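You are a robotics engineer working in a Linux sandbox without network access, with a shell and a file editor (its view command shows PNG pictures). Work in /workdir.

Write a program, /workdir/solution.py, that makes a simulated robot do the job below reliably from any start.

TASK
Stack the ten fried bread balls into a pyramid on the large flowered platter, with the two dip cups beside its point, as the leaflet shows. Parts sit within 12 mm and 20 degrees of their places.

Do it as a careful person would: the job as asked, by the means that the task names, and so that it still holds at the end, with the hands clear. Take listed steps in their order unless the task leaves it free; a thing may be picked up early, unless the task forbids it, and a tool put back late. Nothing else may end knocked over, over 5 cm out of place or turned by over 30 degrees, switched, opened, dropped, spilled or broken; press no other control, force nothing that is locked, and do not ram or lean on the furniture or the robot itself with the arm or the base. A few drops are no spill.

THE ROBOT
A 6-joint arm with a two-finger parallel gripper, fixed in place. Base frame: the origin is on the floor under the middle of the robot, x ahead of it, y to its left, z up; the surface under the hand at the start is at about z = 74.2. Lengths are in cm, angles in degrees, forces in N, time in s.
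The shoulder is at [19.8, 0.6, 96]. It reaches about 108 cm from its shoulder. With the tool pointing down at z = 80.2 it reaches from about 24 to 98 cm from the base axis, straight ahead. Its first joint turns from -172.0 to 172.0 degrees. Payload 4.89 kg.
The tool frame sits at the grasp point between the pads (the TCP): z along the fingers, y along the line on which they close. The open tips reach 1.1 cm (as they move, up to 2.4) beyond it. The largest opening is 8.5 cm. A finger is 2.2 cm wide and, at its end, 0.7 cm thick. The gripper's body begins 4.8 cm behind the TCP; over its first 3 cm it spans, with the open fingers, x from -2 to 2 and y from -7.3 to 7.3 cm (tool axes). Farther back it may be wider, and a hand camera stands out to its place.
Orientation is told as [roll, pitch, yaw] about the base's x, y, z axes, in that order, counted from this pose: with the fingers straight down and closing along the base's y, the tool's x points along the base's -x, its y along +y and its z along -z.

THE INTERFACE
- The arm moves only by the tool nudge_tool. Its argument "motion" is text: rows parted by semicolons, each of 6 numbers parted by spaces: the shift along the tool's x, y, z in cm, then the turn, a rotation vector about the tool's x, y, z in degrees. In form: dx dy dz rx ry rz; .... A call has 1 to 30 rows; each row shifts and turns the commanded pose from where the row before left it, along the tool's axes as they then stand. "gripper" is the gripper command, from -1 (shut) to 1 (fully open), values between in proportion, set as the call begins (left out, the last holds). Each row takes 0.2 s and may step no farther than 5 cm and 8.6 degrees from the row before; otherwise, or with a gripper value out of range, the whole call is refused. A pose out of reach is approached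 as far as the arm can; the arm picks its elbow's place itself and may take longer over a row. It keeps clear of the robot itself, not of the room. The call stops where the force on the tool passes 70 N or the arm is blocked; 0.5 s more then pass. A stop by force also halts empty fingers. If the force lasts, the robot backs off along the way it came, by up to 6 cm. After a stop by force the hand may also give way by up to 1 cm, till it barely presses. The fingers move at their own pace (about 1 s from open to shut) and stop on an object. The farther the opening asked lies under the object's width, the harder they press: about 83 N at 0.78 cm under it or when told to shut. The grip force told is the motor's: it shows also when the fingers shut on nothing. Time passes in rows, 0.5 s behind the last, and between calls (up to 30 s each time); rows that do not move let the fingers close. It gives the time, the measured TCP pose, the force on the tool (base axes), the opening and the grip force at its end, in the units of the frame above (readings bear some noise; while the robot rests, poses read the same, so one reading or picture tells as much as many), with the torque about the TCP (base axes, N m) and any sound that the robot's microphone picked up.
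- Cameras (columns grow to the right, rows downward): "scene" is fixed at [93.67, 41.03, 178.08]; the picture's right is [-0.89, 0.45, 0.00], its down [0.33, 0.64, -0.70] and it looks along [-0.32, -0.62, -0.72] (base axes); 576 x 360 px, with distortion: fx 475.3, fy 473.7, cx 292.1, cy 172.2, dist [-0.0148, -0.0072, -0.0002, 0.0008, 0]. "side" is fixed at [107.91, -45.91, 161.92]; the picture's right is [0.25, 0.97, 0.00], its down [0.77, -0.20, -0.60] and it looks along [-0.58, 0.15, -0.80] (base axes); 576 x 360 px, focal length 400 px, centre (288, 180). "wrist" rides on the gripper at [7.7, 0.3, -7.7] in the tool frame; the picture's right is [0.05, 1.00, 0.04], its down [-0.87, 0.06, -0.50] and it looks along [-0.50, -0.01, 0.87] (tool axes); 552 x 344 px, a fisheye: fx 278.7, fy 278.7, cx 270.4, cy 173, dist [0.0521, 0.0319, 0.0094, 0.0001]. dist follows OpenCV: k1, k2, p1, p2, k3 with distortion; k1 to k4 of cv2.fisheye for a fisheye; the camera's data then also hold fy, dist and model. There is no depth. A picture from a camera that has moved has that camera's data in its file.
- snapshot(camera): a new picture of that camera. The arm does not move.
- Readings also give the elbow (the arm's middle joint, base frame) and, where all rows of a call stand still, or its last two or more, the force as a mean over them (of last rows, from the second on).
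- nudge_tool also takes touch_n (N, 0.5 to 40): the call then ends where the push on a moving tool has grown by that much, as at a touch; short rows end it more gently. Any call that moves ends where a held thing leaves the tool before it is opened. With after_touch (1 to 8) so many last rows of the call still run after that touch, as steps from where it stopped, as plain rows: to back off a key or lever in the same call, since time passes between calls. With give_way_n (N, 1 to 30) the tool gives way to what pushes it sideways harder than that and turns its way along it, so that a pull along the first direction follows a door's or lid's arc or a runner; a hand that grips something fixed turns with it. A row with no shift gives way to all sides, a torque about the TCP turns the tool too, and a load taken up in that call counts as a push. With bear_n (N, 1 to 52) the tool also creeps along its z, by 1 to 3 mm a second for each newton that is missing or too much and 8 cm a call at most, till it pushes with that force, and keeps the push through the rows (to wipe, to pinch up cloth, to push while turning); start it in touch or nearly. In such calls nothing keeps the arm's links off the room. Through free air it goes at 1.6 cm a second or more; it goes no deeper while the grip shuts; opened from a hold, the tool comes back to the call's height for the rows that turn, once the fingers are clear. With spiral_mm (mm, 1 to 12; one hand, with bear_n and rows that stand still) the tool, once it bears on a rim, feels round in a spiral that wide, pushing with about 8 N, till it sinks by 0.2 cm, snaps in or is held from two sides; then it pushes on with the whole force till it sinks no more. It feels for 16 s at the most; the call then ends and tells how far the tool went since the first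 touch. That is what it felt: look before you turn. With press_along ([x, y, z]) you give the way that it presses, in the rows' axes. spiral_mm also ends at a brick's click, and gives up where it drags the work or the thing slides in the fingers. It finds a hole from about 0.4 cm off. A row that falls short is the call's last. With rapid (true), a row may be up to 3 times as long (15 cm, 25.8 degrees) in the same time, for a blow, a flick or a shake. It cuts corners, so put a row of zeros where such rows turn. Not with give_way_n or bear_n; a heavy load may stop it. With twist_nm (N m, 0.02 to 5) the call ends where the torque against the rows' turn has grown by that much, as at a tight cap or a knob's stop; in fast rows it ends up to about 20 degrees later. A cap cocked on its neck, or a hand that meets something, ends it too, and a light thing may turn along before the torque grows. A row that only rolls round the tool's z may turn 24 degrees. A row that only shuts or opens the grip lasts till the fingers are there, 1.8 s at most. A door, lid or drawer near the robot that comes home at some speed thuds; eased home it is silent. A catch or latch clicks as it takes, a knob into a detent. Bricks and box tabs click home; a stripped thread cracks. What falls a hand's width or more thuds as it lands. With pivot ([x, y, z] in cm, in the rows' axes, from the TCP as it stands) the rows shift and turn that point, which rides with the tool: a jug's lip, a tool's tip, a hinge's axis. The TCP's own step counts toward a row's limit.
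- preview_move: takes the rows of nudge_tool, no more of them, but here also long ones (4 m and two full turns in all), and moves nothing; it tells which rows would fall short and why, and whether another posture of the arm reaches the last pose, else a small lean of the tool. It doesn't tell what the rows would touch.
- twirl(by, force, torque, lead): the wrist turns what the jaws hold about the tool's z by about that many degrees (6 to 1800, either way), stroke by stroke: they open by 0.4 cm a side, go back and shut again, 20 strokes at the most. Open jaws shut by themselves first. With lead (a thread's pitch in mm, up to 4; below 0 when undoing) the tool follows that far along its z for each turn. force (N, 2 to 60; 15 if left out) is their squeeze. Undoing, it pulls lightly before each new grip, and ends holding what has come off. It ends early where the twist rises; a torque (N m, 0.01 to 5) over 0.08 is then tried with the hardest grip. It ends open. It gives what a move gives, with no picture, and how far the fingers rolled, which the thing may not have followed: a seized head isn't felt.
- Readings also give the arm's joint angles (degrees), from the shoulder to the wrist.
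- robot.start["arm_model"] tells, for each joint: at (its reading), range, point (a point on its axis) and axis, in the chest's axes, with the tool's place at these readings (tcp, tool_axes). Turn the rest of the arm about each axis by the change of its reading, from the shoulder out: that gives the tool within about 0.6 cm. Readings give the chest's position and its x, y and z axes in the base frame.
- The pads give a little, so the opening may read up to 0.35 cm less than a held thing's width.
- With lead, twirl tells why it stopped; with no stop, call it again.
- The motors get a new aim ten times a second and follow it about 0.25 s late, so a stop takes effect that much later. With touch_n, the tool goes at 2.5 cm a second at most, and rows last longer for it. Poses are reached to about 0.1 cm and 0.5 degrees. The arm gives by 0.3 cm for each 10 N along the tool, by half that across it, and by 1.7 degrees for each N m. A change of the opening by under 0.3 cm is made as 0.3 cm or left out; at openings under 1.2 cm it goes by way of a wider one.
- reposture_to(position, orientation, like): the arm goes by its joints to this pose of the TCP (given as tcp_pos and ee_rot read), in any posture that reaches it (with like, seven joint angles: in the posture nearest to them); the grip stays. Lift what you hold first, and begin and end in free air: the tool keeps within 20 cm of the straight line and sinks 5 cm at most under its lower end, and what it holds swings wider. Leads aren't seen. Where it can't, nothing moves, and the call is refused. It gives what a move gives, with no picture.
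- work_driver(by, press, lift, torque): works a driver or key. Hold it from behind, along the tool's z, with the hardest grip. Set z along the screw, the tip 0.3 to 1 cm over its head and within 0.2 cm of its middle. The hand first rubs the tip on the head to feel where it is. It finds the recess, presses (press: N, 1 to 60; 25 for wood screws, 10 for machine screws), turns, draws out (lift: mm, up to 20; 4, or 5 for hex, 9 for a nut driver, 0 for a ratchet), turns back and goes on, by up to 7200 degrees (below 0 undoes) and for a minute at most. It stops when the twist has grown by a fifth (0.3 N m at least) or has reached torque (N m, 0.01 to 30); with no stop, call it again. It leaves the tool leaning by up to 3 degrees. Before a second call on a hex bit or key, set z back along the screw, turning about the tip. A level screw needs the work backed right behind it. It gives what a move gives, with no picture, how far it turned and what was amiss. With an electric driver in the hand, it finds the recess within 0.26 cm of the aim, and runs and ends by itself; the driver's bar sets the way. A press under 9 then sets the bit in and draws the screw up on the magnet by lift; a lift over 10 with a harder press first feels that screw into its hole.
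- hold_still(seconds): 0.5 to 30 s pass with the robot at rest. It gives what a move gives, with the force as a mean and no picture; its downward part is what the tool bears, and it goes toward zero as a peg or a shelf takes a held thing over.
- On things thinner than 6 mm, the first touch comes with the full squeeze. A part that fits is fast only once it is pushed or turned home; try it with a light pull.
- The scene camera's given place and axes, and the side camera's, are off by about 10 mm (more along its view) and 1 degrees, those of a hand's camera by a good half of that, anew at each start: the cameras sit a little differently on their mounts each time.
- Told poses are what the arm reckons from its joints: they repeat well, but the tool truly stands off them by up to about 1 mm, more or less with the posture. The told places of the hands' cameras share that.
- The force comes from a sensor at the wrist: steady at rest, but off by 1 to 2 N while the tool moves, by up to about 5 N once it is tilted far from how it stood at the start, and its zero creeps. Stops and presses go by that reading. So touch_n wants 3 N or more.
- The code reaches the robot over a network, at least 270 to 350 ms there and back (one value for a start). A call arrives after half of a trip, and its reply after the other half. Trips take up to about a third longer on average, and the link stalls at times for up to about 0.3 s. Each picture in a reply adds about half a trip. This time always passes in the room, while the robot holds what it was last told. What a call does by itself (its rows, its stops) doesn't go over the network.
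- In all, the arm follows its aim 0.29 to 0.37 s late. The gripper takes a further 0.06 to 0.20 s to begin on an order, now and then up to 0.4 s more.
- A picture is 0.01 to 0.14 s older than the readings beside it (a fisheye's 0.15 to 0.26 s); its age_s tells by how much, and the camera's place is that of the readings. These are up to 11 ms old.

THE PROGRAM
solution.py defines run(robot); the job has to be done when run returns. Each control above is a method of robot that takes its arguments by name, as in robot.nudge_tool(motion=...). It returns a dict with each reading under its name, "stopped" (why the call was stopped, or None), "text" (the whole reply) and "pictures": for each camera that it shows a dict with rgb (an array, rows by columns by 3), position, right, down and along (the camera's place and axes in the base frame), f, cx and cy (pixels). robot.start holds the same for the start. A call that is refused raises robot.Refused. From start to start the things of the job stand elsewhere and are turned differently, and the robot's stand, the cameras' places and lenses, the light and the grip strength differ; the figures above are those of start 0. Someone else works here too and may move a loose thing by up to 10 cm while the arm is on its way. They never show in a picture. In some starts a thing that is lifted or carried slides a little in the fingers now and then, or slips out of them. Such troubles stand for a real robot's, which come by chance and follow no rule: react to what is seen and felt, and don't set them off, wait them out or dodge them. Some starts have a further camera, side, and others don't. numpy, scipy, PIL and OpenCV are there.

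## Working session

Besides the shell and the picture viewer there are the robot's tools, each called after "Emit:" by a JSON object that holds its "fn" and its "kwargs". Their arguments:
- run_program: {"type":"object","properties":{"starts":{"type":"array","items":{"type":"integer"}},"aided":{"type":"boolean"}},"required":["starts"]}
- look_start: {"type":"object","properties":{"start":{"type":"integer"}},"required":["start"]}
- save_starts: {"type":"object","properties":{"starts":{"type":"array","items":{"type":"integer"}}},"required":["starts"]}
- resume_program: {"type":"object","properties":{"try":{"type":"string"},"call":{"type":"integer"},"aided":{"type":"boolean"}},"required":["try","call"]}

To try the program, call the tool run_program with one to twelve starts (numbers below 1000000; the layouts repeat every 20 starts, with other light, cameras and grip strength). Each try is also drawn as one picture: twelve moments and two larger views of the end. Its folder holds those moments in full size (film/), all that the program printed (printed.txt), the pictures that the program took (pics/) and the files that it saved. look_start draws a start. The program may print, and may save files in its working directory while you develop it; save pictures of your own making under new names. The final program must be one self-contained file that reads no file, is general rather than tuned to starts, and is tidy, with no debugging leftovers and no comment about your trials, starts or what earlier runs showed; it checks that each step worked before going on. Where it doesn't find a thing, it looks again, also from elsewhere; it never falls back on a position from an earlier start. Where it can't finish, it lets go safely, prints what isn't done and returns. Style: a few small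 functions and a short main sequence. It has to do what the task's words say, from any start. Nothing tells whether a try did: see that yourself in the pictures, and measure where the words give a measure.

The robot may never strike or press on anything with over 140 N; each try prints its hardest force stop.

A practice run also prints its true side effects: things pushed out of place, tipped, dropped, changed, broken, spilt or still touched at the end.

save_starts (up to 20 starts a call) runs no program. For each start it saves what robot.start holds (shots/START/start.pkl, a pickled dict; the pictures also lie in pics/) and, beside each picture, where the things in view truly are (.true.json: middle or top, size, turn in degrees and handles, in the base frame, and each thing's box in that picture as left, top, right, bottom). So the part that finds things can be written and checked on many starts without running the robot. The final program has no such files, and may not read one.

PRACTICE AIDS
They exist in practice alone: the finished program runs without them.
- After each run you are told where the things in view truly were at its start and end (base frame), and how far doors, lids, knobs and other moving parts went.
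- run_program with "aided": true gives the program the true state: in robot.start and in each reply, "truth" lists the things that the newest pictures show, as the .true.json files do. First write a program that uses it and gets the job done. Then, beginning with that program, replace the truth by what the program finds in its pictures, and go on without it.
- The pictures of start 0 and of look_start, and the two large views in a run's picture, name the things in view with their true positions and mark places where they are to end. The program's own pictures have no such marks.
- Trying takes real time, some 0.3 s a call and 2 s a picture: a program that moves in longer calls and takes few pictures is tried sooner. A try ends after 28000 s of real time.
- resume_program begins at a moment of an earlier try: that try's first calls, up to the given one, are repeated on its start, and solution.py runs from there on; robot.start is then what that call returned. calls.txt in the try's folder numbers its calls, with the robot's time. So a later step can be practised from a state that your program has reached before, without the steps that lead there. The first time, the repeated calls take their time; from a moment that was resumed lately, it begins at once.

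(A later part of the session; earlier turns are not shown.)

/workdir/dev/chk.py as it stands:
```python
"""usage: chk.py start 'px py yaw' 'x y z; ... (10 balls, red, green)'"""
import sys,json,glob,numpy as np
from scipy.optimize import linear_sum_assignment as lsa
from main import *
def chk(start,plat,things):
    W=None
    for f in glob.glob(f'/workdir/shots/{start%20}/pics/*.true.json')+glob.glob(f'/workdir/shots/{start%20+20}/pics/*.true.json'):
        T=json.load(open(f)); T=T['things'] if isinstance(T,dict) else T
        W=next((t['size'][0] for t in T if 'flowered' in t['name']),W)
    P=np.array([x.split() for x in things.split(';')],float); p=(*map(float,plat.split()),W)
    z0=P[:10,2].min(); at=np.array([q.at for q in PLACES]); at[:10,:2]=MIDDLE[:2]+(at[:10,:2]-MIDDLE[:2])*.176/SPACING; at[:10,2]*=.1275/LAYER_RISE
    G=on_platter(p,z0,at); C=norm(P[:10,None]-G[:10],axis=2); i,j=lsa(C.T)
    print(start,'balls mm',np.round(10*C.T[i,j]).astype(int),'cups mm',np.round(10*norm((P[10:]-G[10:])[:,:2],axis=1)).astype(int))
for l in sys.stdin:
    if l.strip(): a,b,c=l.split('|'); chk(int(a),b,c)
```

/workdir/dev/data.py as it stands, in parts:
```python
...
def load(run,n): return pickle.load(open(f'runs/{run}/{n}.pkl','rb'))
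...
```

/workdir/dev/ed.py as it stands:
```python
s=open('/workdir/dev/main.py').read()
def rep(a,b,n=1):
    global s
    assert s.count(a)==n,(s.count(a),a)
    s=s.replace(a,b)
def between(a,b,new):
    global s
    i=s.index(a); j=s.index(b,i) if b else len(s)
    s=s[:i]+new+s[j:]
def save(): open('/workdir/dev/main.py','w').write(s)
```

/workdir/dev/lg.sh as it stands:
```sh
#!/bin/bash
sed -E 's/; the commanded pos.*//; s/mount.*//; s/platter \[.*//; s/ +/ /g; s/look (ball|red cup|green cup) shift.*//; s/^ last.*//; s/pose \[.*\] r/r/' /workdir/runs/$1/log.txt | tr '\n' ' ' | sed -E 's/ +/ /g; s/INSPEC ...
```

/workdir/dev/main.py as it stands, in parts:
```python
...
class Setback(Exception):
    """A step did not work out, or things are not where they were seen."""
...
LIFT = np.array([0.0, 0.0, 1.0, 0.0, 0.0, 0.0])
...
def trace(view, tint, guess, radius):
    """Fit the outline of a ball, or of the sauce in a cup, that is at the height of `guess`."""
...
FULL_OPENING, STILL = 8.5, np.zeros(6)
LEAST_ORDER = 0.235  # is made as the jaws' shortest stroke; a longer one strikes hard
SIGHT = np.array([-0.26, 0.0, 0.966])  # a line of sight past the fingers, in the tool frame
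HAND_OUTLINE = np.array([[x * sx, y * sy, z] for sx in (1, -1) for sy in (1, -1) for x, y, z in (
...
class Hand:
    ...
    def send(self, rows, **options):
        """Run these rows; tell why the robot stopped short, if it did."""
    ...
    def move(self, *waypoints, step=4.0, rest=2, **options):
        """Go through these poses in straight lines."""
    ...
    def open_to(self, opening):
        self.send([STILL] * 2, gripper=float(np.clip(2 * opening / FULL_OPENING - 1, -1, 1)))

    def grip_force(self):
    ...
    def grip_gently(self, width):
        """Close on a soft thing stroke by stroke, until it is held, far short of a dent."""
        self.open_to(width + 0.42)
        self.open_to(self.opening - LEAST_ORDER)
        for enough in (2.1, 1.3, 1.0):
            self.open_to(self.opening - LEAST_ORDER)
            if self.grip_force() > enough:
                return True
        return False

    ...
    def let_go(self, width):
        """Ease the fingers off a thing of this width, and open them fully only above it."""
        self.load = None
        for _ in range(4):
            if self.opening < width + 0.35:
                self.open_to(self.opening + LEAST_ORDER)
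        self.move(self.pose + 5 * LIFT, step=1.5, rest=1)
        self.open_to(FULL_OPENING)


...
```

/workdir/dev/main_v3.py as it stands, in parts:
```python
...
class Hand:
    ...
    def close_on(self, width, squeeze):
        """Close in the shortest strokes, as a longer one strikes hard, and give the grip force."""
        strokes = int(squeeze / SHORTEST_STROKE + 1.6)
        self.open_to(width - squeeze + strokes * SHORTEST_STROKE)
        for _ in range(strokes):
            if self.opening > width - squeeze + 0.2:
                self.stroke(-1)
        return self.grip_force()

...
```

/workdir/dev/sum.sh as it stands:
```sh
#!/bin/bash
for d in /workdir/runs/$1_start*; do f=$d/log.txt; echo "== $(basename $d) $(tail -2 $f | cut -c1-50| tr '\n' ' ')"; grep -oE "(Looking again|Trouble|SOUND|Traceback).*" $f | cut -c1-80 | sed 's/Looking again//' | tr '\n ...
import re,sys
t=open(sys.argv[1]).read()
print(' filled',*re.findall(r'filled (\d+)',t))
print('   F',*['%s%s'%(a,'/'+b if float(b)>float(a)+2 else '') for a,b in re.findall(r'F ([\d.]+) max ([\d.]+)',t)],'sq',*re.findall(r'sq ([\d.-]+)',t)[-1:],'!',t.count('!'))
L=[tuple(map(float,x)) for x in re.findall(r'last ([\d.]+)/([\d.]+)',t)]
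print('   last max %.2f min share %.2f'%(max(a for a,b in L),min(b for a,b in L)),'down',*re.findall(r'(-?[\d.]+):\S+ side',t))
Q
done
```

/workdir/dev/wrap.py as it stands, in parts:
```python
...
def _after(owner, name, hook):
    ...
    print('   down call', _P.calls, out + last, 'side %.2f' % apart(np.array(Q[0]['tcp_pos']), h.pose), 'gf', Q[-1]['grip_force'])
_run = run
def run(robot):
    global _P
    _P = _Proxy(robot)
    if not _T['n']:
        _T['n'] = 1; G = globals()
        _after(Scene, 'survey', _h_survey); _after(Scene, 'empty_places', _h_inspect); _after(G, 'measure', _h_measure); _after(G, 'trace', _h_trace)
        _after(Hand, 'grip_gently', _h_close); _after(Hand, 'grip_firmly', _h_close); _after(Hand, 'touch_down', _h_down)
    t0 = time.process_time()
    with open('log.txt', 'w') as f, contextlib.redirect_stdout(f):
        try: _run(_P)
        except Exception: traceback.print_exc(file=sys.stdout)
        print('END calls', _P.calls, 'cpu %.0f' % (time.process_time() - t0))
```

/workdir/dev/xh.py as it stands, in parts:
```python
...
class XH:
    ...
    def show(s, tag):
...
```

```bash
cd /workdir; cat runs/03[56]_*/log.txt runs/04[19]_*/log.txt | grep "   grip" | python3 -c "
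import sys,re
n=0;k=0
for l in sys.stdin:
    w=l.split('F')[0].split()[1:]; v=[float(x.strip('!')) for x in w]; F=float(l.split('F')[1].split()[0]); n+=1
    if F<15 and (any(a-b<.18 or a-b>.36 for a,b in zip(v,v[1:])) or '!' in l or F<1.8): print(l.split('pose')[0][7:])
print(n)"
```

```text
 0.46 0.17 -0.26 F 2.5 max 2.5 
 0.42 0.13 -0.13 -0.54 F 4.4 max 4.9 
 0.43 0.12 -0.12 0.12! F 2.2 max 2.8 
 0.42 0.13 -0.13 -0.54 F 5.2 max 5.7 
 0.41 0.12 -0.19 -0.55 F 5.2 max 5.5 
 0.42 0.11 -0.13 -0.54 F 4.3 max 4.6 
 0.43 0.14 -0.12 -0.53 F 5.2 max 5.6 
 0.43 0.12 -0.17 -0.22! F 4.8 max 12.6 
 0.43 0.12 -0.12 -0.53 F 4.7 max 5.0 
 0.41 0.10 -0.14 -0.55 F 4.4 max 4.6 
 0.42 0.11 -0.13 -0.35! -0.61 F 1.6 max 1.8 
 0.41 0.15 -0.15 -0.41 F 1.4 max 1.6 
 0.40 0.14 -0.31 -0.57 F 3.1 max 3.7 
 0.52 0.18 -0.11 -0.33 F 1.4 max 1.8 
 0.44 0.12 -0.04! -0.20! F 2.0 max 2.4 
 0.39 0.10 -0.09 -0.25 F 3.8 max 4.0 
 0.42 0.10 -0.12 -0.09! F 4.9 max 9.3 
 0.39 0.10 -0.09! -0.25 F 3.5 max 3.6 
 0.42 0.15 -0.09 -0.25 F 3.9 max 4.0 
 0.47 0.20 -0.01 -0.09! F 2.5 max 3.2 
 0.42 0.10 -0.12 -0.28 F 3.7 max 4.0 
 0.39 0.10 -0.17 -0.33 F 3.8 max 4.3 
 0.50 0.17 -0.06 -0.23 F 2.6 max 3.1 
 0.45 0.16 -0.07 -0.24 F 3.4 max 4.1 
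 0.45 0.12 -0.11 -0.27 F 3.0 max 3.3 
 0.49 0.16 -0.07 -0.24 F 3.1 max 3.2 
 0.49 0.16 -0.07 -0.24 F 2.6 max 2.7 
 0.42 0.15 -0.14 -0.30! -0.53 F 2.8 max 3.3 
 0.42 0.11 -0.13 -0.54 F 5.3 max 5.6 
 0.43 0.14 -0.12 -0.53 F 5.7 max 6.0 
 0.42 0.11 -0.13 -0.54 F 5.2 max 5.7 
 0.43 0.12 -0.12 -0.53 F 4.8 max 5.2 
 0.43 0.12 -0.12 -0.12! F 5.6 max 15.1 
 0.43 0.12 -0.12 -0.53 F 5.5 max 5.8 
 0.42 0.11 -0.13 -0.54 F 5.6 max 5.9 
 0.43 0.12 -0.17 -0.58 F 3.8 max 4.3 
195
```

```bash
cd /workdir/dev && python3 - <<'E'
import ed
ed.rep('''LEAST_ORDER = 0.235  # is made as the jaws' shortest stroke; a longer one strikes hard
''','')
ed.rep('''        self.send([STILL] * 2, gripper=float(np.clip(2 * opening / FULL_OPENING - 1, -1, 1)))
''','''        return self.send([STILL] * 2, gripper=float(np.clip(2 * opening / FULL_OPENING - 1, -1, 1)))

    def stroke(self, way):
        """Open (1) or close (-1) the jaws by their shortest stroke; a longer one strikes hard."""
        before = self.opening
        for order in (0.235, 0.3, 0.4, 0.6):  # too small an order is left out
            if self.open_to(before + way * order) or abs(self.opening - before) > 0.08:
                return
''')
ed.rep('self.open_to(self.opening - LEAST_ORDER)','self.stroke(-1)',2)
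ed.rep('''        for _ in range(4):
            if self.opening < width + 0.35:
                self.open_to(self.opening + LEAST_ORDER)
        self.move(self.pose + 5 * LIFT, step=1.5, rest=1)
        self.open_to(FULL_OPENING)
''','''        for _ in range(7):
            if self.opening > width + 0.4:
                self.move(self.pose + 5 * LIFT, step=1.5, rest=1)
                return self.open_to(FULL_OPENING)
            self.stroke(1)
        raise Setback("the jaws do not open")
''')
ed.save()
s=open('wrap.py').read()
s=s.replace('_run = run','''def _h_open(o, h, w):
    print('   open', ' '.join('%.2f%s' % (q['grip_width'] - w, '!' if q['stopped'] else '') for q in _P.trace[:-2]), 'peak', max(q['grip_force'] for q in _P.trace))
_run = run''').replace("_after(Hand, 'touch_down', _h_down)","_after(Hand, 'touch_down', _h_down); _after(Hand, 'let_go', _h_open)")
open('wrap.py','w').write(s)
E
cd ..; cat > dev/x7.py <<'E'
def run(robot):
    x=XH(robot); h=x.h; x.show('start'); f=h.open_to
    def g(w):
        r=f(w); print('  ask %.2f -> %.2f'%(w,h.opening),r); return r
    h.open_to=g
    for i in range(4):
        h.stroke(1); x.show('open gf %.1f'%h.reading['grip_force'])
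    h.move(h.pose+5*LIFT,step=1.5,rest=1); x.show('up')
E
cat dev/main.py dev/xh.py dev/x7.py > solution.py
```

```text
(no output)
```

Emit:
{"fn": "resume_program", "kwargs": {"try": "049_start44", "call": 510, "aided": true}}

```text
start 44: the program ran to its end; ended at 1150 s after 13 calls; force stops 0; side effects: none; picture: runs/051_start44/film.png
truly, at the start (base frame, cm): fried bread ball middle [37.9, -44.2, 76.3], turned 83.0 degrees; fried bread ball middle [70.4, 12.8, 76.3], turned -130.0 degrees; fried bread ball middle [46.5, -43.0, 76.3], turned 60.0 degrees; fried bread ball middle [79.1, 14.5, 76.3], turned 69.0 degrees; fried bread ball middle [47.3, -36.8, 76.3], turned 38.0 degrees; fried bread ball middle [76.3, 22.8, 76.3], turned 50.0 degrees; fried bread ball middle [41.5, -32.0, 76.3], turned 140.0 degrees; fried bread ball middle [69.4, 21.2, 76.3], turned -136.0 degrees; fried bread ball middle [35.1, -38.1, 76.3], turned 108.0 degrees; fried bread ball middle [64.9, 15.8, 76.3], turned -93.0 degrees; tomato sauce cup middle [51.3, 11.0, 75.3], turned -134.0 degrees; mint chutney cup middle [27.1, -27.2, 75.3], turned -121.0 degrees; steel draining plate middle [72.0, 18.2, 74.4], turned 50.0 degrees
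truly, at the end (base frame, cm): fried bread ball middle [55.9, -14.1, 76.4], turned 112.0 degrees; fried bread ball middle [58.3, -15.9, 79.9], turned 140.0 degrees; fried bread ball middle [64.5, -11.2, 76.4], turned 88.0 degrees; fried bread ball middle [58.8, -13.1, 83.6], turned 45.0 degrees; fried bread ball middle [57.6, -19.0, 76.4], turned -11.0 degrees; fried bread ball middle [56.5, -11.2, 80.0], turned 20.0 degrees; fried bread ball middle [61.6, -12.1, 80.0], turned -100.0 degrees; fried bread ball middle [59.3, -10.1, 76.4], turned 25.0 degrees; fried bread ball middle [54.3, -9.2, 76.4], turned -133.0 degrees; tomato sauce cup middle [51.3, 11.0, 75.3], turned -134.0 degrees; mint chutney cup middle [27.1, -27.2, 75.3], turned -121.0 degrees; large flowered platter middle [57.0, -11.6, 74.6], turned -131.0 degrees; platter leaflet middle [84.3, -26.5, 87.9], turned -124.0 degrees; steel draining plate middle [43.2, -39.7, 74.4], turned 41.0 degrees; steel draining plate middle [72.0, 18.2, 74.4], turned 50.0 degrees
   r 5.99 a 149 z 76.40 tilt 0;   r 5.91 a 30 z 76.40 tilt 0;   r 5.90 a 270 z 76.40 tilt 0;   r 3.00 a 331 z 76.40 tilt 0;   r 2.96 a 210 z 76.40 tilt 0;   r 2.83 a 32 z 79.90 tilt 8;   r 2.92 a 271 z 80.00 tilt 4;   r 3.04 a 150 z 80.00 tilt 4;   r 0.18 a 131 z 83.50 tilt 0;[4.6, 4.6, 4.5] [  57.   -11.6 -131.    28.2]
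start z 84.99 w 4.03 F [ 0.22  0.21 -0.42] 0/0/0 0/0/0 0/0/0 0/0/0 0/0/0 0/0/8 0/0/4 0/0/4 0/0/0
  ask 4.27 -> 4.03 None
  ask 4.33 -> 4.37 None
open gf 1.1 z 84.99 w 4.37 F [ 0.18  0.15 -0.18] 9/0/0 10/0/0 0/0/0 0/0/0 0/0/0 0/0/8 0/0/4 0/0/3 0/10/1
  ask 4.61 -> 4.63 None
open gf 0.2 z 84.99 w 4.63 F [0.21 0.18 0.  ] 9/0/0 10/0/0 0/0/0 0/0/0 0/0/0 0/0/8 0/0/4 0/0/3 -10/10/2
  ask 4.87 -> 4.92 None
open gf 0.1 z 84.99 w 4.92 F [0.2  0.23 0.03] 9/0/0 10/0/0 0/0/0 0/0/0 10/0/0 0/0/8 0/0/4 0/0/3 -10/10/2
  ask 5.16 -> 5.23 None
open gf 0.0 z 84.98 w 5.23 F [0.22 0.19 0.02] 9/0/0 10/0/0 0/0/0 0/0/0 10/0/0 0/0/8 0/0/4 0/0/3 -10/10/2
up z 90.02 w 5.23 F [ 0.3  0.6 -0.6] 9/0/0 10/0/0 0/0/0 0/0/0 10/0/0 0/0/8 0/0/4 0/0/3 -10/10/2
```

```bash
cd /workdir; cat dev/main.py dev/wrap.py > solution.py; python3 -m pyflakes dev/main.py 2>/dev/null; python3 -c "import solution"; grep -n "LEAST_ORDER\|upward_force" solution.py
```

```text
(no output)
```

Emit:
{"fn": "run_program", "kwargs": {"starts": [44,80,81,82,83,85,87,91]}}

```text
start 44: the program ran to its end; ended at 1487 s after 677 calls; force stops 0; side effects: none; picture: runs/052_start44/film.png
truly, at the start (base frame, cm): fried bread ball middle [37.9, -44.2, 76.3], turned 83.0 degrees; fried bread ball middle [70.4, 12.8, 76.3], turned -130.0 degrees; fried bread ball middle [46.5, -43.0, 76.3], turned 60.0 degrees; fried bread ball middle [79.1, 14.5, 76.3], turned 69.0 degrees; fried bread ball middle [47.3, -36.8, 76.3], turned 38.0 degrees; fried bread ball middle [76.3, 22.8, 76.3], turned 50.0 degrees; fried bread ball middle [41.5, -32.0, 76.3], turned 140.0 degrees; fried bread ball middle [69.4, 21.2, 76.3], turned -136.0 degrees; fried bread ball middle [35.1, -38.1, 76.3], turned 108.0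 degrees; fried bread ball middle [64.9, 15.8, 76.3], turned -93.0 degrees; tomato sauce cup middle [51.3, 11.0, 75.3], turned -134.0 degrees; mint chutney cup middle [27.1, -27.2, 75.3], turned -121.0 degrees; steel draining plate middle [72.0, 18.2, 74.4], turned 50.0 degrees
truly, at the end (base frame, cm): fried bread ball middle [55.6, -14.0, 76.4], turned 110.0 degrees; fried bread ball middle [58.0, -16.1, 79.8], turned 142.0 degrees; fried bread ball middle [64.6, -11.1, 76.4], turned 84.0 degrees; fried bread ball middle [58.8, -13.2, 83.4], turned 41.0 degrees; fried bread ball middle [57.6, -19.3, 76.4], turned -11.0 degrees; fried bread ball middle [56.4, -11.2, 80.0], turned 20.0 degrees; fried bread ball middle [61.1, -15.2, 76.4], turned 110.0 degrees; fried bread ball middle [61.7, -12.2, 79.9], turned -100.0 degrees; fried bread ball middle [59.3, -10.3, 76.4], turned 21.0 degrees; fried bread ball middle [54.2, -9.1, 76.4], turned -133.0 degrees; tomato sauce cup middle [56.7, -2.7, 75.8], turned 147.0 degrees; mint chutney cup middle [48.3, -12.4, 75.8], turned -94.0 degrees; large flowered platter middle [57.0, -11.6, 74.6], turned -131.0 degrees; platter leaflet middle [84.3, -26.5, 87.9], turned -124.0 degrees; steel draining plate middle [43.2, -39.7, 74.4], turned 41.0 degrees

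start 80: the program ran to its end; ended at 1368 s after 611 calls; force stops 0; side effects: none; picture: runs/052_start80/film.png
truly, at the start (base frame, cm): fried bread ball middle [21.6, -69.4, 76.7], turned -47.0 degrees; fried bread ball middle [79.8, -28.5, 76.7], turned -14.0 degrees; fried bread ball middle [31.1, -70.2, 76.7], turned -89.0 degrees; fried bread ball middle [84.8, -22.7, 76.7], turned -7.0 degrees; fried bread ball middle [35.8, -61.9, 76.7], turned 168.0 degrees; fried bread ball middle [79.0, -14.2, 76.7], turned -71.0 degrees; fried bread ball middle [29.8, -57.8, 76.7], turned -63.0 degrees; fried bread ball middle [70.1, -18.8, 76.7], turned 21.0 degrees; fried bread ball middle [24.2, -62.3, 76.7], turned -80.0 degrees; fried bread ball middle [71.5, -27.0, 76.7], turned 34.0 degrees; tomato sauce cup middle [58.6, -16.9, 75.6], turned 107.0 degrees; mint chutney cup middle [24.1, -44.0, 75.6], turned 115.0 degrees; steel draining plate middle [76.6, -22.3, 74.9], turned 54.0 degrees; large flowered platter middle [50.2, -43.3, 75.1], turned 163.0 degrees
truly, at the end (base frame, cm): fried bread ball middle [51.2, -40.1, 76.7], turned -109.0 degrees; fried bread ball middle [50.5, -42.8, 80.1], turned -78.0 degrees; fried bread ball middle [51.6, -47.4, 80.1], turned -93.0 degrees; fried bread ball middle [49.6, -45.5, 83.5], turned -71.0 degrees; fried bread ball middle [44.2, -46.6, 76.7], turned -137.0 degrees; fried bread ball middle [46.9, -46.0, 80.1], turned -15.0 degrees; fried bread ball middle [48.9, -48.0, 76.7], turned -142.0 degrees; fried bread ball middle [47.7, -43.3, 76.7], turned 17.0 degrees; fried bread ball middle [52.4, -44.8, 76.7], turned -23.0 degrees; fried bread ball middle [53.3, -49.6,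 76.7], turned 32.0 degrees; tomato sauce cup middle [57.6, -39.7, 76.1], turned -6.0 degrees; mint chutney cup middle [46.3, -36.1, 76.1], turned 102.0 degrees; large flowered platter middle [50.2, -43.3, 75.1], turned 163.0 degrees; platter leaflet middle [71.9, -64.9, 87.4], turned -154.0 degrees; steel draining plate middle [29.4, -64.9, 74.9], turned 24.0 degrees

start 81: the program ran to its end; ended at 1373 s after 632 calls; force stops 0; side effects: none; picture: runs/052_start81/film.png
truly, at the start (base frame, cm): fried bread ball middle [40.9, -42.9, 76.1], turned -135.0 degrees; fried bread ball middle [72.0, 18.1, 76.1], turned -158.0 degrees; fried bread ball middle [48.4, -40.5, 76.1], turned 159.0 degrees; fried bread ball middle [78.2, 19.3, 76.1], turned 65.0 degrees; fried bread ball middle [46.5, -31.4, 76.1], turned 77.0 degrees; fried bread ball middle [74.0, 27.3, 76.1], turned -33.0 degrees; fried bread ball middle [41.4, -29.2, 76.1], turned -31.0 degrees; fried bread ball middle [67.5, 27.0, 76.1], turned -156.0 degrees; fried bread ball middle [37.0, -36.0, 76.1], turned -93.0 degrees; fried bread ball middle [65.7, 19.4, 76.1], turned -34.0 degrees; tomato sauce cup middle [30.0, -21.1, 75.1], turned -136.0 degrees; mint chutney cup middle [50.9, 11.3, 75.1], turned 43.0 degrees; large flowered platter middle [57.9, -7.1, 74.5], turned -109.0 degrees; platter leaflet middle [82.5, -27.2, 86.4], turned -115.0 degrees; steel draining plate middle [42.0, -36.6, 74.4], turned 52.0 degrees
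truly, at the end (base frame, cm): fried bread ball middle [61.0, -13.3, 76.2], turned 155.0 degrees; fried bread ball middle [62.0, -5.9, 79.2], turned -109.0 degrees; fried bread ball middle [64.2, -3.9, 76.2], turned -151.0 degrees; fried bread ball middle [60.0, -7.7, 82.3], turned 57.0 degrees; fried bread ball middle [57.6, -9.6, 76.2], turned 128.0 degrees; fried bread ball middle [57.2, -6.9, 79.4], turned -47.0 degrees; fried bread ball middle [62.5, -8.6, 76.2], turned -44.0 degrees; fried bread ball middle [60.3, -10.5, 79.2], turned 131.0 degrees; fried bread ball middle [59.2, -5.2, 76.2], turned -165.0 degrees; fried bread ball middle [54.7, -6.1, 76.2], turned -49.0 degrees; tomato sauce cup middle [54.5, 0.1, 75.6], turned 163.0 degrees; mint chutney cup middle [50.9, -10.8, 75.6], turned 81.0 degrees; large flowered platter middle [57.9, -7.1, 74.5], turned -109.0 degrees; platter leaflet middle [82.5, -27.2, 86.4], turned -115.0 degrees

start 82: the program ran to its end; ended at 1233 s after 581 calls; force stops 0; side effects: none; picture: runs/052_start82/film.png
truly, at the start (base frame, cm): fried bread ball middle [15.0, -61.5, 77.1], turned 31.0 degrees; fried bread ball middle [70.4, -31.6, 77.1], turned 20.0 degrees; fried bread ball middle [27.0, -62.6, 77.1], turned -23.0 degrees; fried bread ball middle [77.6, -29.4, 77.1], turned -161.0 degrees; fried bread ball middle [30.0, -56.1, 77.1], turned -36.0 degrees; fried bread ball middle [75.4, -22.6, 77.1], turned 15.0 degrees; fried bread ball middle [23.0, -52.0, 77.1], turned 141.0 degrees; fried bread ball middle [69.1, -17.8, 77.1], turned 176.0 degrees; fried bread ball middle [17.6, -54.5, 77.1], turned -150.0 degrees; fried bread ball middle [65.8, -26.6, 77.1], turned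 101.0 degrees; tomato sauce cup middle [56.4, -15.9, 76.1], turned 178.0 degrees; mint chutney cup middle [20.3, -35.0, 76.1], turned 37.0 degrees; steel draining plate middle [71.6, -25.4, 75.2], turned 41.0 degrees
truly, at the end (base frame, cm): fried bread ball middle [43.7, -49.0, 77.2], turned -39.0 degrees; fried bread ball middle [49.6, -43.7, 80.6], turned 65.0 degrees; fried bread ball middle [45.3, -46.4, 80.5], turned -95.0 degrees; fried bread ball middle [46.8, -44.1, 84.0], turned -174.0 degrees; fried bread ball middle [43.7, -43.8, 77.2], turned 18.0 degrees; fried bread ball middle [45.3, -41.4, 80.7], turned -1.0 degrees; fried bread ball middle [48.3, -46.3, 77.2], turned 92.0 degrees; fried bread ball middle [44.0, -39.0, 77.2], turned 162.0 degrees; fried bread ball middle [48.1, -41.3, 77.2], turned 136.0 degrees; fried bread ball middle [52.5, -43.8, 77.2], turned 149.0 degrees; tomato sauce cup middle [47.9, -33.8, 76.6], turned 115.0 degrees; mint chutney cup middle [37.3, -40.1, 76.6], turned 74.0 degrees; large flowered platter middle [45.6, -42.0, 75.5], turned -149.0 degrees; platter leaflet middle [70.0, -61.4, 88.8], turned -151.0 degrees; steel draining plate middle [21.7, -57.6, 75.2], turned 31.0 degrees; steel draining plate middle [71.6, -25.4, 75.2], turned 41.0 degrees

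start 83: the program ran to its end; ended at 1510 s after 672 calls; force stops 0; side effects: none; picture: runs/052_start83/film.png
truly, at the start (base frame, cm): fried bread ball middle [12.2, -57.4, 75.8], turned -59.0 degrees; fried bread ball middle [74.0, -22.2, 75.8], turned 161.0 degrees; fried bread ball middle [24.1, -59.2, 75.8], turned -10.0 degrees; fried bread ball middle [83.2, -20.4, 75.8], turned 162.0 degrees; fried bread ball middle [27.6, -51.5, 75.8], turned 134.0 degrees; fried bread ball middle [83.6, -12.8, 75.8], turned -14.0 degrees; fried bread ball middle [21.6, -45.8, 75.8], turned 159.0 degrees; fried bread ball middle [76.1, -13.5, 75.8], turned -108.0 degrees; fried bread ball middle [14.1, -47.8, 75.8], turned -166.0 degrees; fried bread ball middle [69.9, -17.2, 75.8], turned 9.0 degrees; tomato sauce cup middle [35.5, -21.9, 74.7], turned 148.0 degrees; mint chutney cup middle [58.1, -8.3, 74.7], turned 107.0 degrees; large flowered platter middle [50.0, -35.9, 74.1], turned -114.0 degrees; platter leaflet middle [67.3, -59.8, 87.0], turned -143.0 degrees; steel draining plate middle [77.4, -17.8, 73.7], turned 29.0 degrees
truly, at the end (base frame, cm): fried bread ball middle [52.9, -43.0, 75.9], turned -108.0 degrees; fried bread ball middle [54.7, -35.0, 79.7], turned -122.0 degrees; fried bread ball middle [57.2, -33.3, 75.9], turned 66.0 degrees; fried bread ball middle [52.3, -36.9, 83.4], turned 179.0 degrees; fried bread ball middle [49.7, -38.9, 75.9], turned -149.0 degrees; fried bread ball middle [49.4, -35.9, 79.7], turned -54.0 degrees; fried bread ball middle [55.0, -38.0, 75.9], turned 176.0 degrees; fried bread ball middle [52.6, -40.0, 79.7], turned -147.0 degrees; fried bread ball middle [51.8, -33.9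, 75.9], turned 150.0 degrees; fried bread ball middle [46.7, -34.5, 75.9], turned 11.0 degrees; tomato sauce cup middle [46.9, -27.3, 75.3], turned 114.0 degrees; mint chutney cup middle [41.6, -39.4, 75.3], turned 172.0 degrees; large flowered platter middle [50.0, -35.9, 74.1], turned -114.0 degrees; platter leaflet middle [67.3, -59.8, 87.0], turned -143.0 degrees

start 85: the program ran to its end; ended at 1394 s after 637 calls; force stops 0; side effects: none; picture: runs/052_start85/film.png
truly, at the start (base frame, cm): fried bread ball middle [38.0, -60.4, 76.4], turned 58.0 degrees; fried bread ball middle [83.3, -20.1, 76.4], turned -126.0 degrees; fried bread ball middle [44.7, -58.3, 76.4], turned 11.0 degrees; fried bread ball middle [89.4, -14.1, 76.4], turned 105.0 degrees; fried bread ball middle [47.0, -49.9, 76.4], turned 75.0 degrees; fried bread ball middle [84.8, -6.6, 76.4], turned -73.0 degrees; fried bread ball middle [38.7, -46.1, 76.4], turned -30.0 degrees; fried bread ball middle [77.6, -8.4, 76.4], turned -45.0 degrees; fried bread ball middle [34.6, -52.0, 76.4], turned -31.0 degrees; fried bread ball middle [78.0, -15.6, 76.4], turned 49.0 degrees; tomato sauce cup middle [31.7, -37.9, 75.3], turned 16.0 degrees; mint chutney cup middle [67.3, 2.4, 75.3], turned -19.0 degrees; large flowered platter middle [58.5, -26.6, 74.7], turned -141.0 degrees; steel draining plate middle [40.7, -53.4, 74.4], turned 50.0 degrees
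truly, at the end (base frame, cm): fried bread ball middle [57.9, -33.7, 76.5], turned -25.0 degrees; fried bread ball middle [58.2, -26.2, 80.1], turned -148.0 degrees; fried bread ball middle [65.7, -27.5, 76.5], turned 47.0 degrees; fried bread ball middle [60.0, -28.4, 83.8], turned 80.0 degrees; fried bread ball middle [57.0, -28.8, 76.5], turned 110.0 degrees; fried bread ball middle [62.8, -28.0, 80.1], turned -39.0 degrees; fried bread ball middle [61.9, -30.8, 76.5], turned -75.0 degrees; fried bread ball middle [56.4, -24.0, 76.5], turned -69.0 degrees; fried bread ball middle [61.0, -25.7, 76.5], turned -114.0 degrees; fried bread ball middle [59.0, -30.9, 80.1], turned -68.0 degrees; tomato sauce cup middle [59.7, -17.8, 75.9], turned -59.0 degrees; mint chutney cup middle [49.9, -25.8, 75.9], turned 6.0 degrees; large flowered platter middle [58.5, -26.6, 74.7], turned -141.0 degrees; platter leaflet middle [75.2, -52.1, 86.3], turned -135.0 degrees; steel draining plate middle [82.9, -12.9, 74.4], turned 42.0 degrees; steel draining plate middle [40.7, -53.4, 74.4], turned 50.0 degrees

start 87: the program ran to its end; ended at 1285 s after 593 calls; force stops 0; side effects: none; picture: runs/052_start87/film.png
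truly, at the start (base frame, cm): fried bread ball middle [31.2, -61.2, 75.9], turned 80.0 degrees; fried bread ball middle [80.4, -32.5, 75.9], turned 15.0 degrees; fried bread ball middle [37.6, -55.8, 75.9], turned -6.0 degrees; fried bread ball middle [85.5, -34.6, 75.9], turned 161.0 degrees; fried bread ball middle [35.8, -48.9, 75.9], turned 102.0 degrees; fried bread ball middle [88.7, -23.7, 75.9], turned -32.0 degrees; fried bread ball middle [26.8, -50.5, 75.9], turned 8.0 degrees; fried bread ball middle [83.0, -22.7, 75.9], turned -96.0 degrees; fried bread ball middle [26.9, -57.6, 75.9], turned 28.0 degrees; fried bread ball middle [77.9, -25.1, 75.9], turned -141.0 degrees; tomato sauce cup middle [71.7, -10.1, 74.9], turned 3.0 degrees; mint chutney cup middle [43.1, -22.8, 74.9], turned -33.0 degrees; steel draining plate middle [32.5, -54.8, 74.1], turned 70.0 degrees
truly, at the end (base frame, cm): fried bread ball middle [63.5, -36.2, 75.9], turned 114.0 degrees; fried bread ball middle [60.9, -36.2, 79.2], turned 53.0 degrees; fried bread ball middle [55.7, -40.7, 75.9], turned -90.0 degrees; fried bread ball middle [58.3, -36.3, 82.5], turned 134.0 degrees; fried bread ball middle [59.6, -33.9, 75.9], turned 17.0 degrees; fried bread ball middle [57.0, -34.1, 79.2], turned -59.0 degrees; fried bread ball middle [59.6, -38.4, 75.9], turned -18.0 degrees; fried bread ball middle [57.0, -38.5, 79.2], turned 173.0 degrees; fried bread ball middle [55.7, -36.3, 75.9], turned 60.0 degrees; fried bread ball middle [55.7, -31.8, 75.9], turned 169.0 degrees; tomato sauce cup middle [59.4, -26.9, 75.4], turned -73.0 degrees; mint chutney cup middle [49.6, -32.6, 75.4], turned -8.0 degrees; large flowered platter middle [57.3, -34.5, 74.3], turned -150.0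 degrees; platter leaflet middle [64.0, -68.7, 86.8], turned -151.0 degrees; steel draining plate middle [83.0, -28.0, 74.1], turned 13.0 degrees; steel draining plate middle [32.5, -54.8, 74.1], turned 70.0 degrees

start 91: the program ran to its end; ended at 1762 s after 782 calls; force stops 0; side effects: none; picture: runs/052_start91/film.png
truly, at the start (base frame, cm): fried bread ball middle [63.2, -44.8, 76.4], turned -65.0 degrees; fried bread ball middle [100.9, 11.6, 76.4], turned -154.0 degrees; fried bread ball middle [69.8, -43.9, 76.4], turned -180.0 degrees; fried bread ball middle [103.2, 20.5, 76.4], turned -49.0 degrees; fried bread ball middle [70.0, -33.5, 76.4], turned 145.0 degrees; fried bread ball middle [94.8, 25.2, 76.4], turned -110.0 degrees; fried bread ball middle [61.9, -35.6, 76.4], turned -47.0 degrees; fried bread ball middle [91.8, 17.9, 76.4], turned 84.0 degrees; fried bread ball middle [58.5, -40.6, 76.4], turned 45.0 degrees; fried bread ball middle [94.8, 11.6, 76.4], turned -127.0 degrees; tomato sauce cup middle [58.4, -8.1, 75.3], turned 149.0 degrees; mint chutney cup middle [80.2, 16.2, 75.3], turned 63.0 degrees; steel draining plate middle [65.0, -40.7, 74.5], turned 67.0 degrees
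truly, at the end (base frame, cm): fried bread ball middle [75.4, -16.1, 76.5], turned -10.0 degrees; fried bread ball middle [78.4, -9.0, 80.1], turned 105.0 degrees; fried bread ball middle [84.8, -13.0, 76.5], turned 175.0 degrees; fried bread ball middle [79.2, -11.9, 83.5], turned -155.0 degrees; fried bread ball middle [76.6, -11.1, 76.5], turned 137.0 degrees; fried bread ball middle [82.0, -12.5, 80.0], turned -158.0 degrees; fried bread ball middle [80.2, -14.6, 76.5], turned -135.0 degrees; fried bread ball middle [77.6, -6.4, 76.5], turned 18.0 degrees; fried bread ball middle [81.1, -9.7, 76.5], turned 100.0 degrees; fried bread ball middle [77.3, -13.9, 79.9], turned -104.0 degrees; tomato sauce cup middle [82.9, -2.1, 75.8], turned 34.0 degrees; mint chutney cup middle [70.9, -5.7, 75.8], turned 47.0 degrees; large flowered platter middle [78.6, -9.6, 74.7], turned -163.0 degrees; platter leaflet middle [104.8, -21.8, 86.9], turned -124.0 degrees; steel draining plate middle [65.0, -40.7, 74.5], turned 67.0 degrees
```

```bash
cd /workdir && bash dev/sum.sh 052
```

```text
== 052_start44 The pyramid and both cups are in place. END calls 677 cpu 19 
: stopped in row 14: the held thing left the tool; the commanded po; filled 0 1 1 2 3 4 5 6 7 8 9 10 11 12
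   F 2.9 3.5 3.5 2.7 2.4 5.6 2.8 2.8 3.2 2.8 3.5 29.5 28.8 sq ! 0
   last max 0.19 min share 0.90 down 0.10 0.16 0.13 0.01 0.13 0.28 0.54 -0.13 -0.06 -0.07 -0.45 0.05 0.10
== 052_start80 The pyramid and both cups are in place. END calls 611 cpu 16 
 filled 0 1 2 3 4 5 6 7 8 9 10 11 12
   F 2.2 2.2 2.1 2.0 2.4 1.8 2.1 2.2 1.7 2.5 16.9/31.8 20.0/32.3 sq ! 1
   last max 0.19 min share 0.93 down 0.08 0.06 0.04 0.09 0.07 0.06 -0.02 0.02 0.03 -0.24 0.12 0.07
== 052_start81 The pyramid and both cups are in place. END calls 632 cpu 18 
 filled 0 1 2 3 4 5 6 7 8 9 10 11 12
   F 2.9 3.2 2.6 2.8 2.8 3.0 2.8 2.3 3.5 4.2 41.8 44.7 sq ! 2
   last max 0.25 min share 0.87 down 0.12 0.09 0.02 0.11 0.09 0.11 -0.19 -0.10 -0.09 -0.47 0.09 0.11
== 052_start82 The pyramid and both cups are in place. END calls 581 cpu 25 
 filled 0 1 2 3 4 5 6 7 8 9 10 11 12
   F 3.9 4.2 4.6 5.0 4.1 4.5 3.9 3.4 4.0 3.8 36.6 36.6 sq ! 1
   last max 0.21 min share 0.93 down 0.14 0.18 0.12 0.23 0.19 0.22 0.01 -0.06 0.23 -0.11 0.15 0.09
== 052_start83 The pyramid and both cups are in place. END calls 672 cpu 17 
: stopped in row 30: the held thing left the tool; the commanded po; filled 0 1 2 3 4 5 6 7 8 8 9 10 11 12
   F 2.2 1.9 2.5 2.3 3.5 1.8 2.2 2.4 2.0 1.5 2.5 28.2 27.4 sq ! 0
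   last max 0.22 min share 0.88 down 0.20 0.20 0.21 0.39 0.21 0.22 0.07 -0.02 0.19 -0.10 -0.18 0.09 -0.45
== 052_start85 The pyramid and both cups are in place. END calls 637 cpu 16 
: the ball has slid in the fingers; filled 0 1 2 3 4 5 6 6 7 8 9 10 11 12
   F 4.0 3.0 3.8 3.1 3.1 3.5 3.5 3.5 3.6 3.1 3.6 33.8 34.5 sq ! 1
   last max 0.22 min share 0.90 down 0.15 0.19 0.16 0.16 0.19 0.23 0.40 0.03 0.19 0.07 0.11 0.02 0.04
== 052_start87 The pyramid and both cups are in place. END calls 593 cpu 15 
 filled 0 1 2 3 4 5 6 7 8 9 10 11 12
   F 3.3 2.7 2.1 2.5 3.0 2.7 2.3 3.2 2.5 3.2 18.4 19.5 sq ! 1
   last max 0.21 min share 0.88 down 0.17 0.06 0.12 0.14 0.11 0.07 0.00 -0.05 -0.04 -0.08 0.05 0.12
== 052_start91 The pyramid and both cups are in place. END calls 782 cpu 29 
 filled 0 1 2 3 4 5 6 6 7 7 8 8 9 9 10 11 12
   F 3.9/6.4 3.2 2.9 2.5 2.2 3.2 2.7 4.0 2.5 3.2 2.8 4.0/7.5 2.5 3.8 19.9 19.6 sq ! 9
   last max 0.19 min share 0.88 down 0.03 0.07 0.08 0.04 0.07 0.02 -0.02 -0.03 -0.04 -0.03 -0.11 0.06 -0.02 -0.25 0.17 0.01
```

```bash
cd /workdir/dev && python3 chk.py <<'E'
44|57.0 -11.6 -131|55.6 -14.0 76.4;58.0 -16.1 79.8;64.6 -11.1 76.4;58.8 -13.2 83.4;57.6 -19.3 76.4;56.4 -11.2 80.0;61.1 -15.2 76.4;61.7 -12.2 79.9;59.3 -10.3 76.4;54.2 -9.1 76.4;56.7 -2.7 0;48.3 -12.4 0
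80|50.2 -43.3 163|51.2 -40.1 76.7;50.5 -42.8 80.1;51.6 -47.4 80.1;49.6 -45.5 83.5;44.2 -46.6 76.7;46.9 -46.0 80.1;48.9 -48.0 76.7;47.7 -43.3 76.7;52.4 -44.8 76.7;53.3 -49.6 76.7;57.6 -39.7 0;46.3 -36.1 0
81|57.9 -7.1 -109|61.0 -13.3 76.2;62.0 -5.9 79.2;64.2 -3.9 76.2;60.0 -7.7 82.3;57.6 -9.6 76.2;57.2 -6.9 79.4;62.5 -8.6 76.2;60.3 -10.5 79.2;59.2 -5.2 76.2;54.7 -6.1 76.2;54.5 0.1 0;50.9 -10.8 0
82|45.6 -42.0 -149|43.7 -49.0 77.2;49.6 -43.7 80.6;45.3 -46.4 80.5;46.8 -44.1 84.0;43.7 -43.8 77.2;45.3 -41.4 80.7;48.3 -46.3 77.2;44.0 -39.0 77.2;48.1 -41.3 77.2;52.5 -43.8 77.2;47.9 -33.8 0;37.3 -40.1 0
83|50.0 -35.9 -114|52.9 -43.0 75.9;54.7 -35.0 79.7;57.2 -33.3 75.9;52.3 -36.9 83.4;49.7 -38.9 75.9;49.4 -35.9 79.7;55.0 -38.0 75.9;52.6 -40.0 79.7;51.8 -33.9 75.9;46.7 -34.5 75.9;46.9 -27.3 0;41.6 -39.4 0
85|58.5 -26.6 -141|57.9 -33.7 76.5;58.2 -26.2 80.1;65.7 -27.5 76.5;60.0 -28.4 83.8;57.0 -28.8 76.5;62.8 -28.0 80.1;61.9 -30.8 76.5;56.4 -24.0 76.5;61.0 -25.7 76.5;59.0 -30.9 80.1;59.7 -17.8 0;49.9 -25.8 0
87|57.3 -34.5 -150|63.5 -36.2 75.9;60.9 -36.2 79.2;55.7 -40.7 75.9;58.3 -36.3 82.5;59.6 -33.9 75.9;57.0 -34.1 79.2;59.6 -38.4 75.9;57.0 -38.5 79.2;55.7 -36.3 75.9;55.7 -31.8 75.9;59.4 -26.9 0;49.6 -32.6 0
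91|78.6 -9.6 -163|75.4 -16.1 76.5;78.4 -9.0 80.1;84.8 -13.0 76.5;79.2 -11.9 83.5;76.6 -11.1 76.5;82.0 -12.5 80.0;80.2 -14.6 76.5;77.6 -6.4 76.5;81.1 -9.7 76.5;77.3 -13.9 79.9;82.9 -2.1 0;70.9 -5.7 0
E
cd ..; for s in 44 80 81 83 91; do echo == $s; grep -E "down|open" runs/052_start$s/log.txt | tail -12 | sed -E 's/ +down call [0-9]+//' | paste - - | cut -c1-260; done; grep '!' runs/052_start*/log.txt | cut -c15-75
```

```text
44 balls mm [3 0 4 6 5 3 3 3 2 2] cups mm [2 2]
80 balls mm [1 2 1 2 4 1 1 2 2 2] cups mm [2 1]
81 balls mm [2 2 3 5 7 3 3 4 2 4] cups mm [0 1]
82 balls mm [2 2 3 5 3 2 2 2 1 3] cups mm [1 0]
== 44
  0.04:0.5(0.11,0.05@-169) -0.11:0.5(0.12,0.07@-63) -0.13:0.3(0.17,0.06@72) side 0.27 gf 2.5	   open -0.12 0.14 0.43 peak 0.4
  0.03:0.8(0.18,0.07@8) -0.06:0.4(0.24,0.10@-174) side 0.16 gf 2.2	   open -0.12 0.14 0.48 peak 1.1
  0.04:1.4(0.22,0.07@-124) -0.07:0.8(0.17,0.09@69) side 0.08 gf 2.6	   open -0.12 0.14 0.43 peak 0.3
  -0.10:0.4(0.15,0.20@-20) -0.23:0.2(0.28,0.09@-58) -0.46:0.9(0.29,0.06@-99) -0.45:0.1(0.17,0.11@105) side 0.28 gf 2.7	   open -0.12 0.14 0.48 peak 1.3
  0.05:3.1 side 0.04 gf 29.0	   open 0.14 0.43 peak 0.1
  0.10:1.6 side 0.02 gf 26.9	   open 0.14 0.43 peak 0.1
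== 80
  0.11:0.3(0.16,0.14@-65) -0.02:0.4(0.26,0.06@99) side 0.13 gf 2.3	   open -0.11 0.22 0.49 peak 0.1
  0.16:0.3(0.22,0.15@8) 0.02:0.4(0.17,0.13@148) 0.02:0.1(0.11,0.03@-90) side 0.27 gf 2.4	   open -0.08 0.22 0.55 peak 0.6
  0.03:0.4(0.19,0.06@-45) 0.03:-0.2(0.17,0.12@125) side 0.08 gf 1.5	   open -0.11 0.19 0.49 peak 0.5
  -0.25:0.6(0.25,0.11@-56) -0.24:0.4(0.15,0.05@127) side 0.11 gf 1.7	   open -0.11 0.22 0.49 peak 0.9
  0.12:4.2 side 0.01 gf 17.5	   open 0.16 0.42 peak 0.1
  0.07:3.2 side 0.04 gf 20.0	   open 0.25 0.55 peak 0.2
== 81
  0.03:1.5(0.19,0.14@176) -0.09:1.1(0.13,0.06@-121) -0.19:1.1(0.19,0.09@36) side 0.20 gf 2.1	   open -0.12 0.16 0.44 peak 0.4
  0.05:0.5(0.18,0.10@-169) -0.10:0.9(0.31,0.06@39) side 0.22 gf 1.9	   open -0.12 0.16 0.44 peak 1.1
  0.01:0.3(0.14,0.11@-139) -0.09:0.6(0.33,0.08@60) side 0.09 gf 3.5	   open -0.37 -0.09 0.19 0.50 peak 0.9
  -0.23:-0.1(0.27,0.06@39) -0.34:0.8(0.19,0.10@6) -0.47:1.4(0.26,0.07@-106) side 0.19 gf 3.5	   open -0.16 0.12 0.39 0.68 peak 1.7
  0.09:3.2 side 0.02 gf 41.3	   open 0.15 0.47 peak 0.3
  0.11:2.5 side 0.00 gf 44.7	   open 0.20 0.48 peak 0.4
== 83
  -0.02:1.4 side 0.03 gf 2.1	   open -0.07 0.24 0.51 peak 0.4
  0.19:3.3 side 0.01 gf 2.6	   open -0.07 0.20 0.51 peak 1.0
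  0.10:0.5(0.13,0.07@-124) 0.08:0.4(0.09,0.12@-20) -0.10:0.4(0.09,0.14@124) side 0.21 gf 1.6	   open -0.14 0.20 0.48 peak 0.3
  -0.03:0.4(0.18,0.14@0) -0.16:0.3(0.24,0.07@-82) -0.18:0.4(0.18,0.15@82) side 0.23 gf 2.3	   open -0.14 0.20 0.48 peak 1.0
  0.09:1.7 side 0.02 gf 28.0	   open 0.20 0.48 peak 0.1
  -0.45:1.3 side 0.03 gf 27.2	   open 0.03 0.37 0.65 peak 0.1
== 91
  -0.11:3.3 side 0.02 gf 2.7	   open 0.12 0.40 0.72 peak 0.1
  0.05:0.7(0.15,0.13@-63) 0.06:0.6(0.14,0.02@-27) side 0.05 gf 2.4	   open 0.03 0.35 0.63 peak 0.1
  -0.02:2.0 side 0.02 gf 3.0	   open 0.24 0.52 peak 0.2
  0.03:0.8(0.18,0.11@-85) -0.09:1.0(0.23,0.07@-146) -0.25:1.4(0.26,0.07@8) side 0.20 gf 2.9	   open 0.12 0.44 peak 0.1
  0.17:2.3 side 0.01 gf 19.5	   open 0.20 0.52 peak 0.2
  0.01:2.0 side 0.03 gf 19.8	   open 0.20 0.48 peak 0.1
80/log.txt:   grip 0.22 -0.08 -0.08! F 16.9 max 31.8 pose [ 5
81/log.txt:   grip 0.38 0.11 -0.17 -0.34! -0.65 F 3.5 max 3.8
81/log.txt:   grip 0.19 -0.05! -0.05 F 41.8 max 42.0 pose [ 2
82/log.txt:   grip 0.21 -0.04! -0.04 F 36.6 max 36.9 pose [ 5
85/log.txt:   grip 0.14 -0.03! -0.03 F 33.8 max 34.0 pose [ 3
87/log.txt:   grip 0.13 -0.02! -0.02 F 19.5 max 19.8 pose [ 4
91/log.txt:   grip 0.44 0.16 -0.08 -0.08! F 3.9 max 6.4 pose 
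91/log.txt:   grip 0.44 0.16 -0.08 0.44! F 2.5 max 3.2 pose [
91/log.txt:   grip 0.44 0.16 -0.08 -0.16! F 4.0 max 6.0 pose 
91/log.txt:   grip 0.44 0.16 -0.04 -0.12! F 2.8 max 4.3 pose 
91/log.txt:   grip 0.39 0.11 -0.13 -0.09! F 4.0 max 7.5 pose 
91/log.txt:   grip 0.44 0.16 -0.00! -0.04! F 3.8 max 5.5 pose
91/log.txt:   grip 0.12 -0.04! -0.04 F 19.9 max 19.9 pose [58
91/log.txt:   grip 0.20 -0.04! -0.04 F 19.6 max 19.9 pose [80Traceback (most recent call last):
  File "/workdir/dev/chk.py", line 15, in <module>
    if l.strip(): a,b,c=l.split('|'); chk(int(a),b,c)
                                      ~~~^^^^^^^^^^^^
  File "/workdir/dev/chk.py", line 12, in chk
    G=on_platter(p,z0,at); C=norm(P[:10,None]-G[:10],axis=2); i,j=lsa(C.T)
  File "/workdir/dev/main.py", line 174, in on_platter
    return [x, y, z] + width * points @ np.array([polar(yaw), polar(yaw + 90), UP])
                       ~~~~~~^~~~~~~~
TypeError: unsupported operand type(s) for *: 'NoneType' and 'float'
```

```bash
cd /workdir/dev && python3 - <<'E'
import json,glob
for n in range(20):
    o=[]
    for s in (n,n+20):
        W=D=C=None
        for f in glob.glob(f'/workdir/shots/{s}/pics/*.true.json'):
            T=json.load(open(f)); T=T['things'] if isinstance(T,dict) else T
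            W=next((t['size'][0] for t in T if 'flowered' in t['name']),W);D=next((t['size'][0] for t in T if 'bread' in t['name']),D);C=next((t['size'][0] for t in T if 'tomato' in t['name']),C)
        o+=[W,D,C]
    print(n,*o,end=' | ')
E
sed -i "s/^    P=np.array/    W=W or float(open(glob.glob(f'\/workdir\/runs\/052_start83\/log.txt')[0]).read().rsplit('platter [',1)[1].split(']')[0].split()[-1])*(start%20==3)\n    P=np.array/" chk.py; echo; python3 chk.py <<'E'
83|50.0 -35.9 -114|52.9 -43.0 75.9;54.7 -35.0 79.7;57.2 -33.3 75.9;52.3 -36.9 83.4;49.7 -38.9 75.9;49.4 -35.9 79.7;55.0 -38.0 75.9;52.6 -40.0 79.7;51.8 -33.9 75.9;46.7 -34.5 75.9;46.9 -27.3 0;41.6 -39.4 0
85|58.5 -26.6 -141|57.9 -33.7 76.5;58.2 -26.2 80.1;65.7 -27.5 76.5;60.0 -28.4 83.8;57.0 -28.8 76.5;62.8 -28.0 80.1;61.9 -30.8 76.5;56.4 -24.0 76.5;61.0 -25.7 76.5;59.0 -30.9 80.1;59.7 -17.8 0;49.9 -25.8 0
87|57.3 -34.5 -150|63.5 -36.2 75.9;60.9 -36.2 79.2;55.7 -40.7 75.9;58.3 -36.3 82.5;59.6 -33.9 75.9;57.0 -34.1 79.2;59.6 -38.4 75.9;57.0 -38.5 79.2;55.7 -36.3 75.9;55.7 -31.8 75.9;59.4 -26.9 0;49.6 -32.6 0
91|78.6 -9.6 -163|75.4 -16.1 76.5;78.4 -9.0 80.1;84.8 -13.0 76.5;79.2 -11.9 83.5;76.6 -11.1 76.5;82.0 -12.5 80.0;80.2 -14.6 76.5;77.6 -6.4 76.5;81.1 -9.7 76.5;77.3 -13.9 79.9;82.9 -2.1 0;70.9 -5.7 0
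E
cd ..; bash dev/lg.sh 052_start83 '10,11p;14p'
```

```text
0 26.3 4.3 4.3 26.3 4.3 4.3 | 1 None 4.1 4.1 25.2 4.1 4.1 | 2 27.1 4.4 4.4 None 4.4 4.4 | 3 None 4.7 4.8 None 4.7 4.8 | 4 28.2 4.6 4.6 28.2 4.6 4.6 | 5 None 4.5 4.6 27.8 4.5 4.6 | 6 28.7 4.7 4.7 None 4.7 4.7 | 7 25.1 4.1 4.1 25.1 4.1 4.1 | 8 27.4 4.5 4.5 27.4 4.5 4.5 | 9 None 4.3 4.3 26.5 4.3 4.3 | 10 24.8 4.1 4.1 24.8 4.1 4.1 | 11 None 4.5 4.5 27.4 4.5 4.5 | 12 None 4.5 4.5 None 4.5 4.5 | 13 29.0 4.7 4.8 None 4.7 4.8 | 14 None 4.4 4.4 None 4.4 4.4 | 15 28.5 4.7 4.7 None 4.7 4.7 | 16 None 4.3 4.3 26.2 4.3 4.3 | 17 25.5 4.2 4.2 25.5 4.2 4.2 | 18 27.5 4.5 4.5 None 4.5 4.5 | 19 None 4.7 4.7 28.8 4.7 4.7 | 
83 balls mm [1 1 3 3 3 1 2 2 3 2] cups mm [1 1]
85 balls mm [3 1 1 1 2 1 1 1 1 2] cups mm [2 1]
87 balls mm [1 2 1 1 1 1 1 1 1 2] cups mm [1 0]
91 balls mm [3 0 1 3 1 0 2 2 1 2] cups mm [1 0]
I 388 t 837 filled 8 strays [] off - 1 2 - - 2 1 1 grip 0.48 0.17 -0.14 -0.41 F 2.0 max 2.3 r 78.7 Looking again: stopped in row 30: the held thing left the tool down call 427 0.19:3.3 side 0.01 gf 2.6 open -0.07 0.20 0.51 peak 1.0 SURVEY call 451 {'ball': 2, 'red cup': 1, 'green cup': 1} level 75.87 
I 455 t 986 filled 8 strays [] off - 2 1 - - 0 1 1 grip 0.48 0.17 -0.14 -0.41 F 1.5 max 1.6 r 55.9 down call 503 0.10:0.5(0.13,0.07@-124) 0.08:0.4(0.09,0.12@-20) -0.10:0.4(0.09,0.14@124) side 0.21 gf 1.6 open -0.14 0.20 0.48 peak 0.3 
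I 612 t 1356 filled 11 strays [] off - - - - - 4 2 4 2 1 1 grip 0.17 -0.14 -0.14 F 27.4 max 28.0 r 52.8 down call 662 -0.45:1.3 side 0.03 gf 27.2 open 0.03 0.37 0.65 peak 0.1 
```

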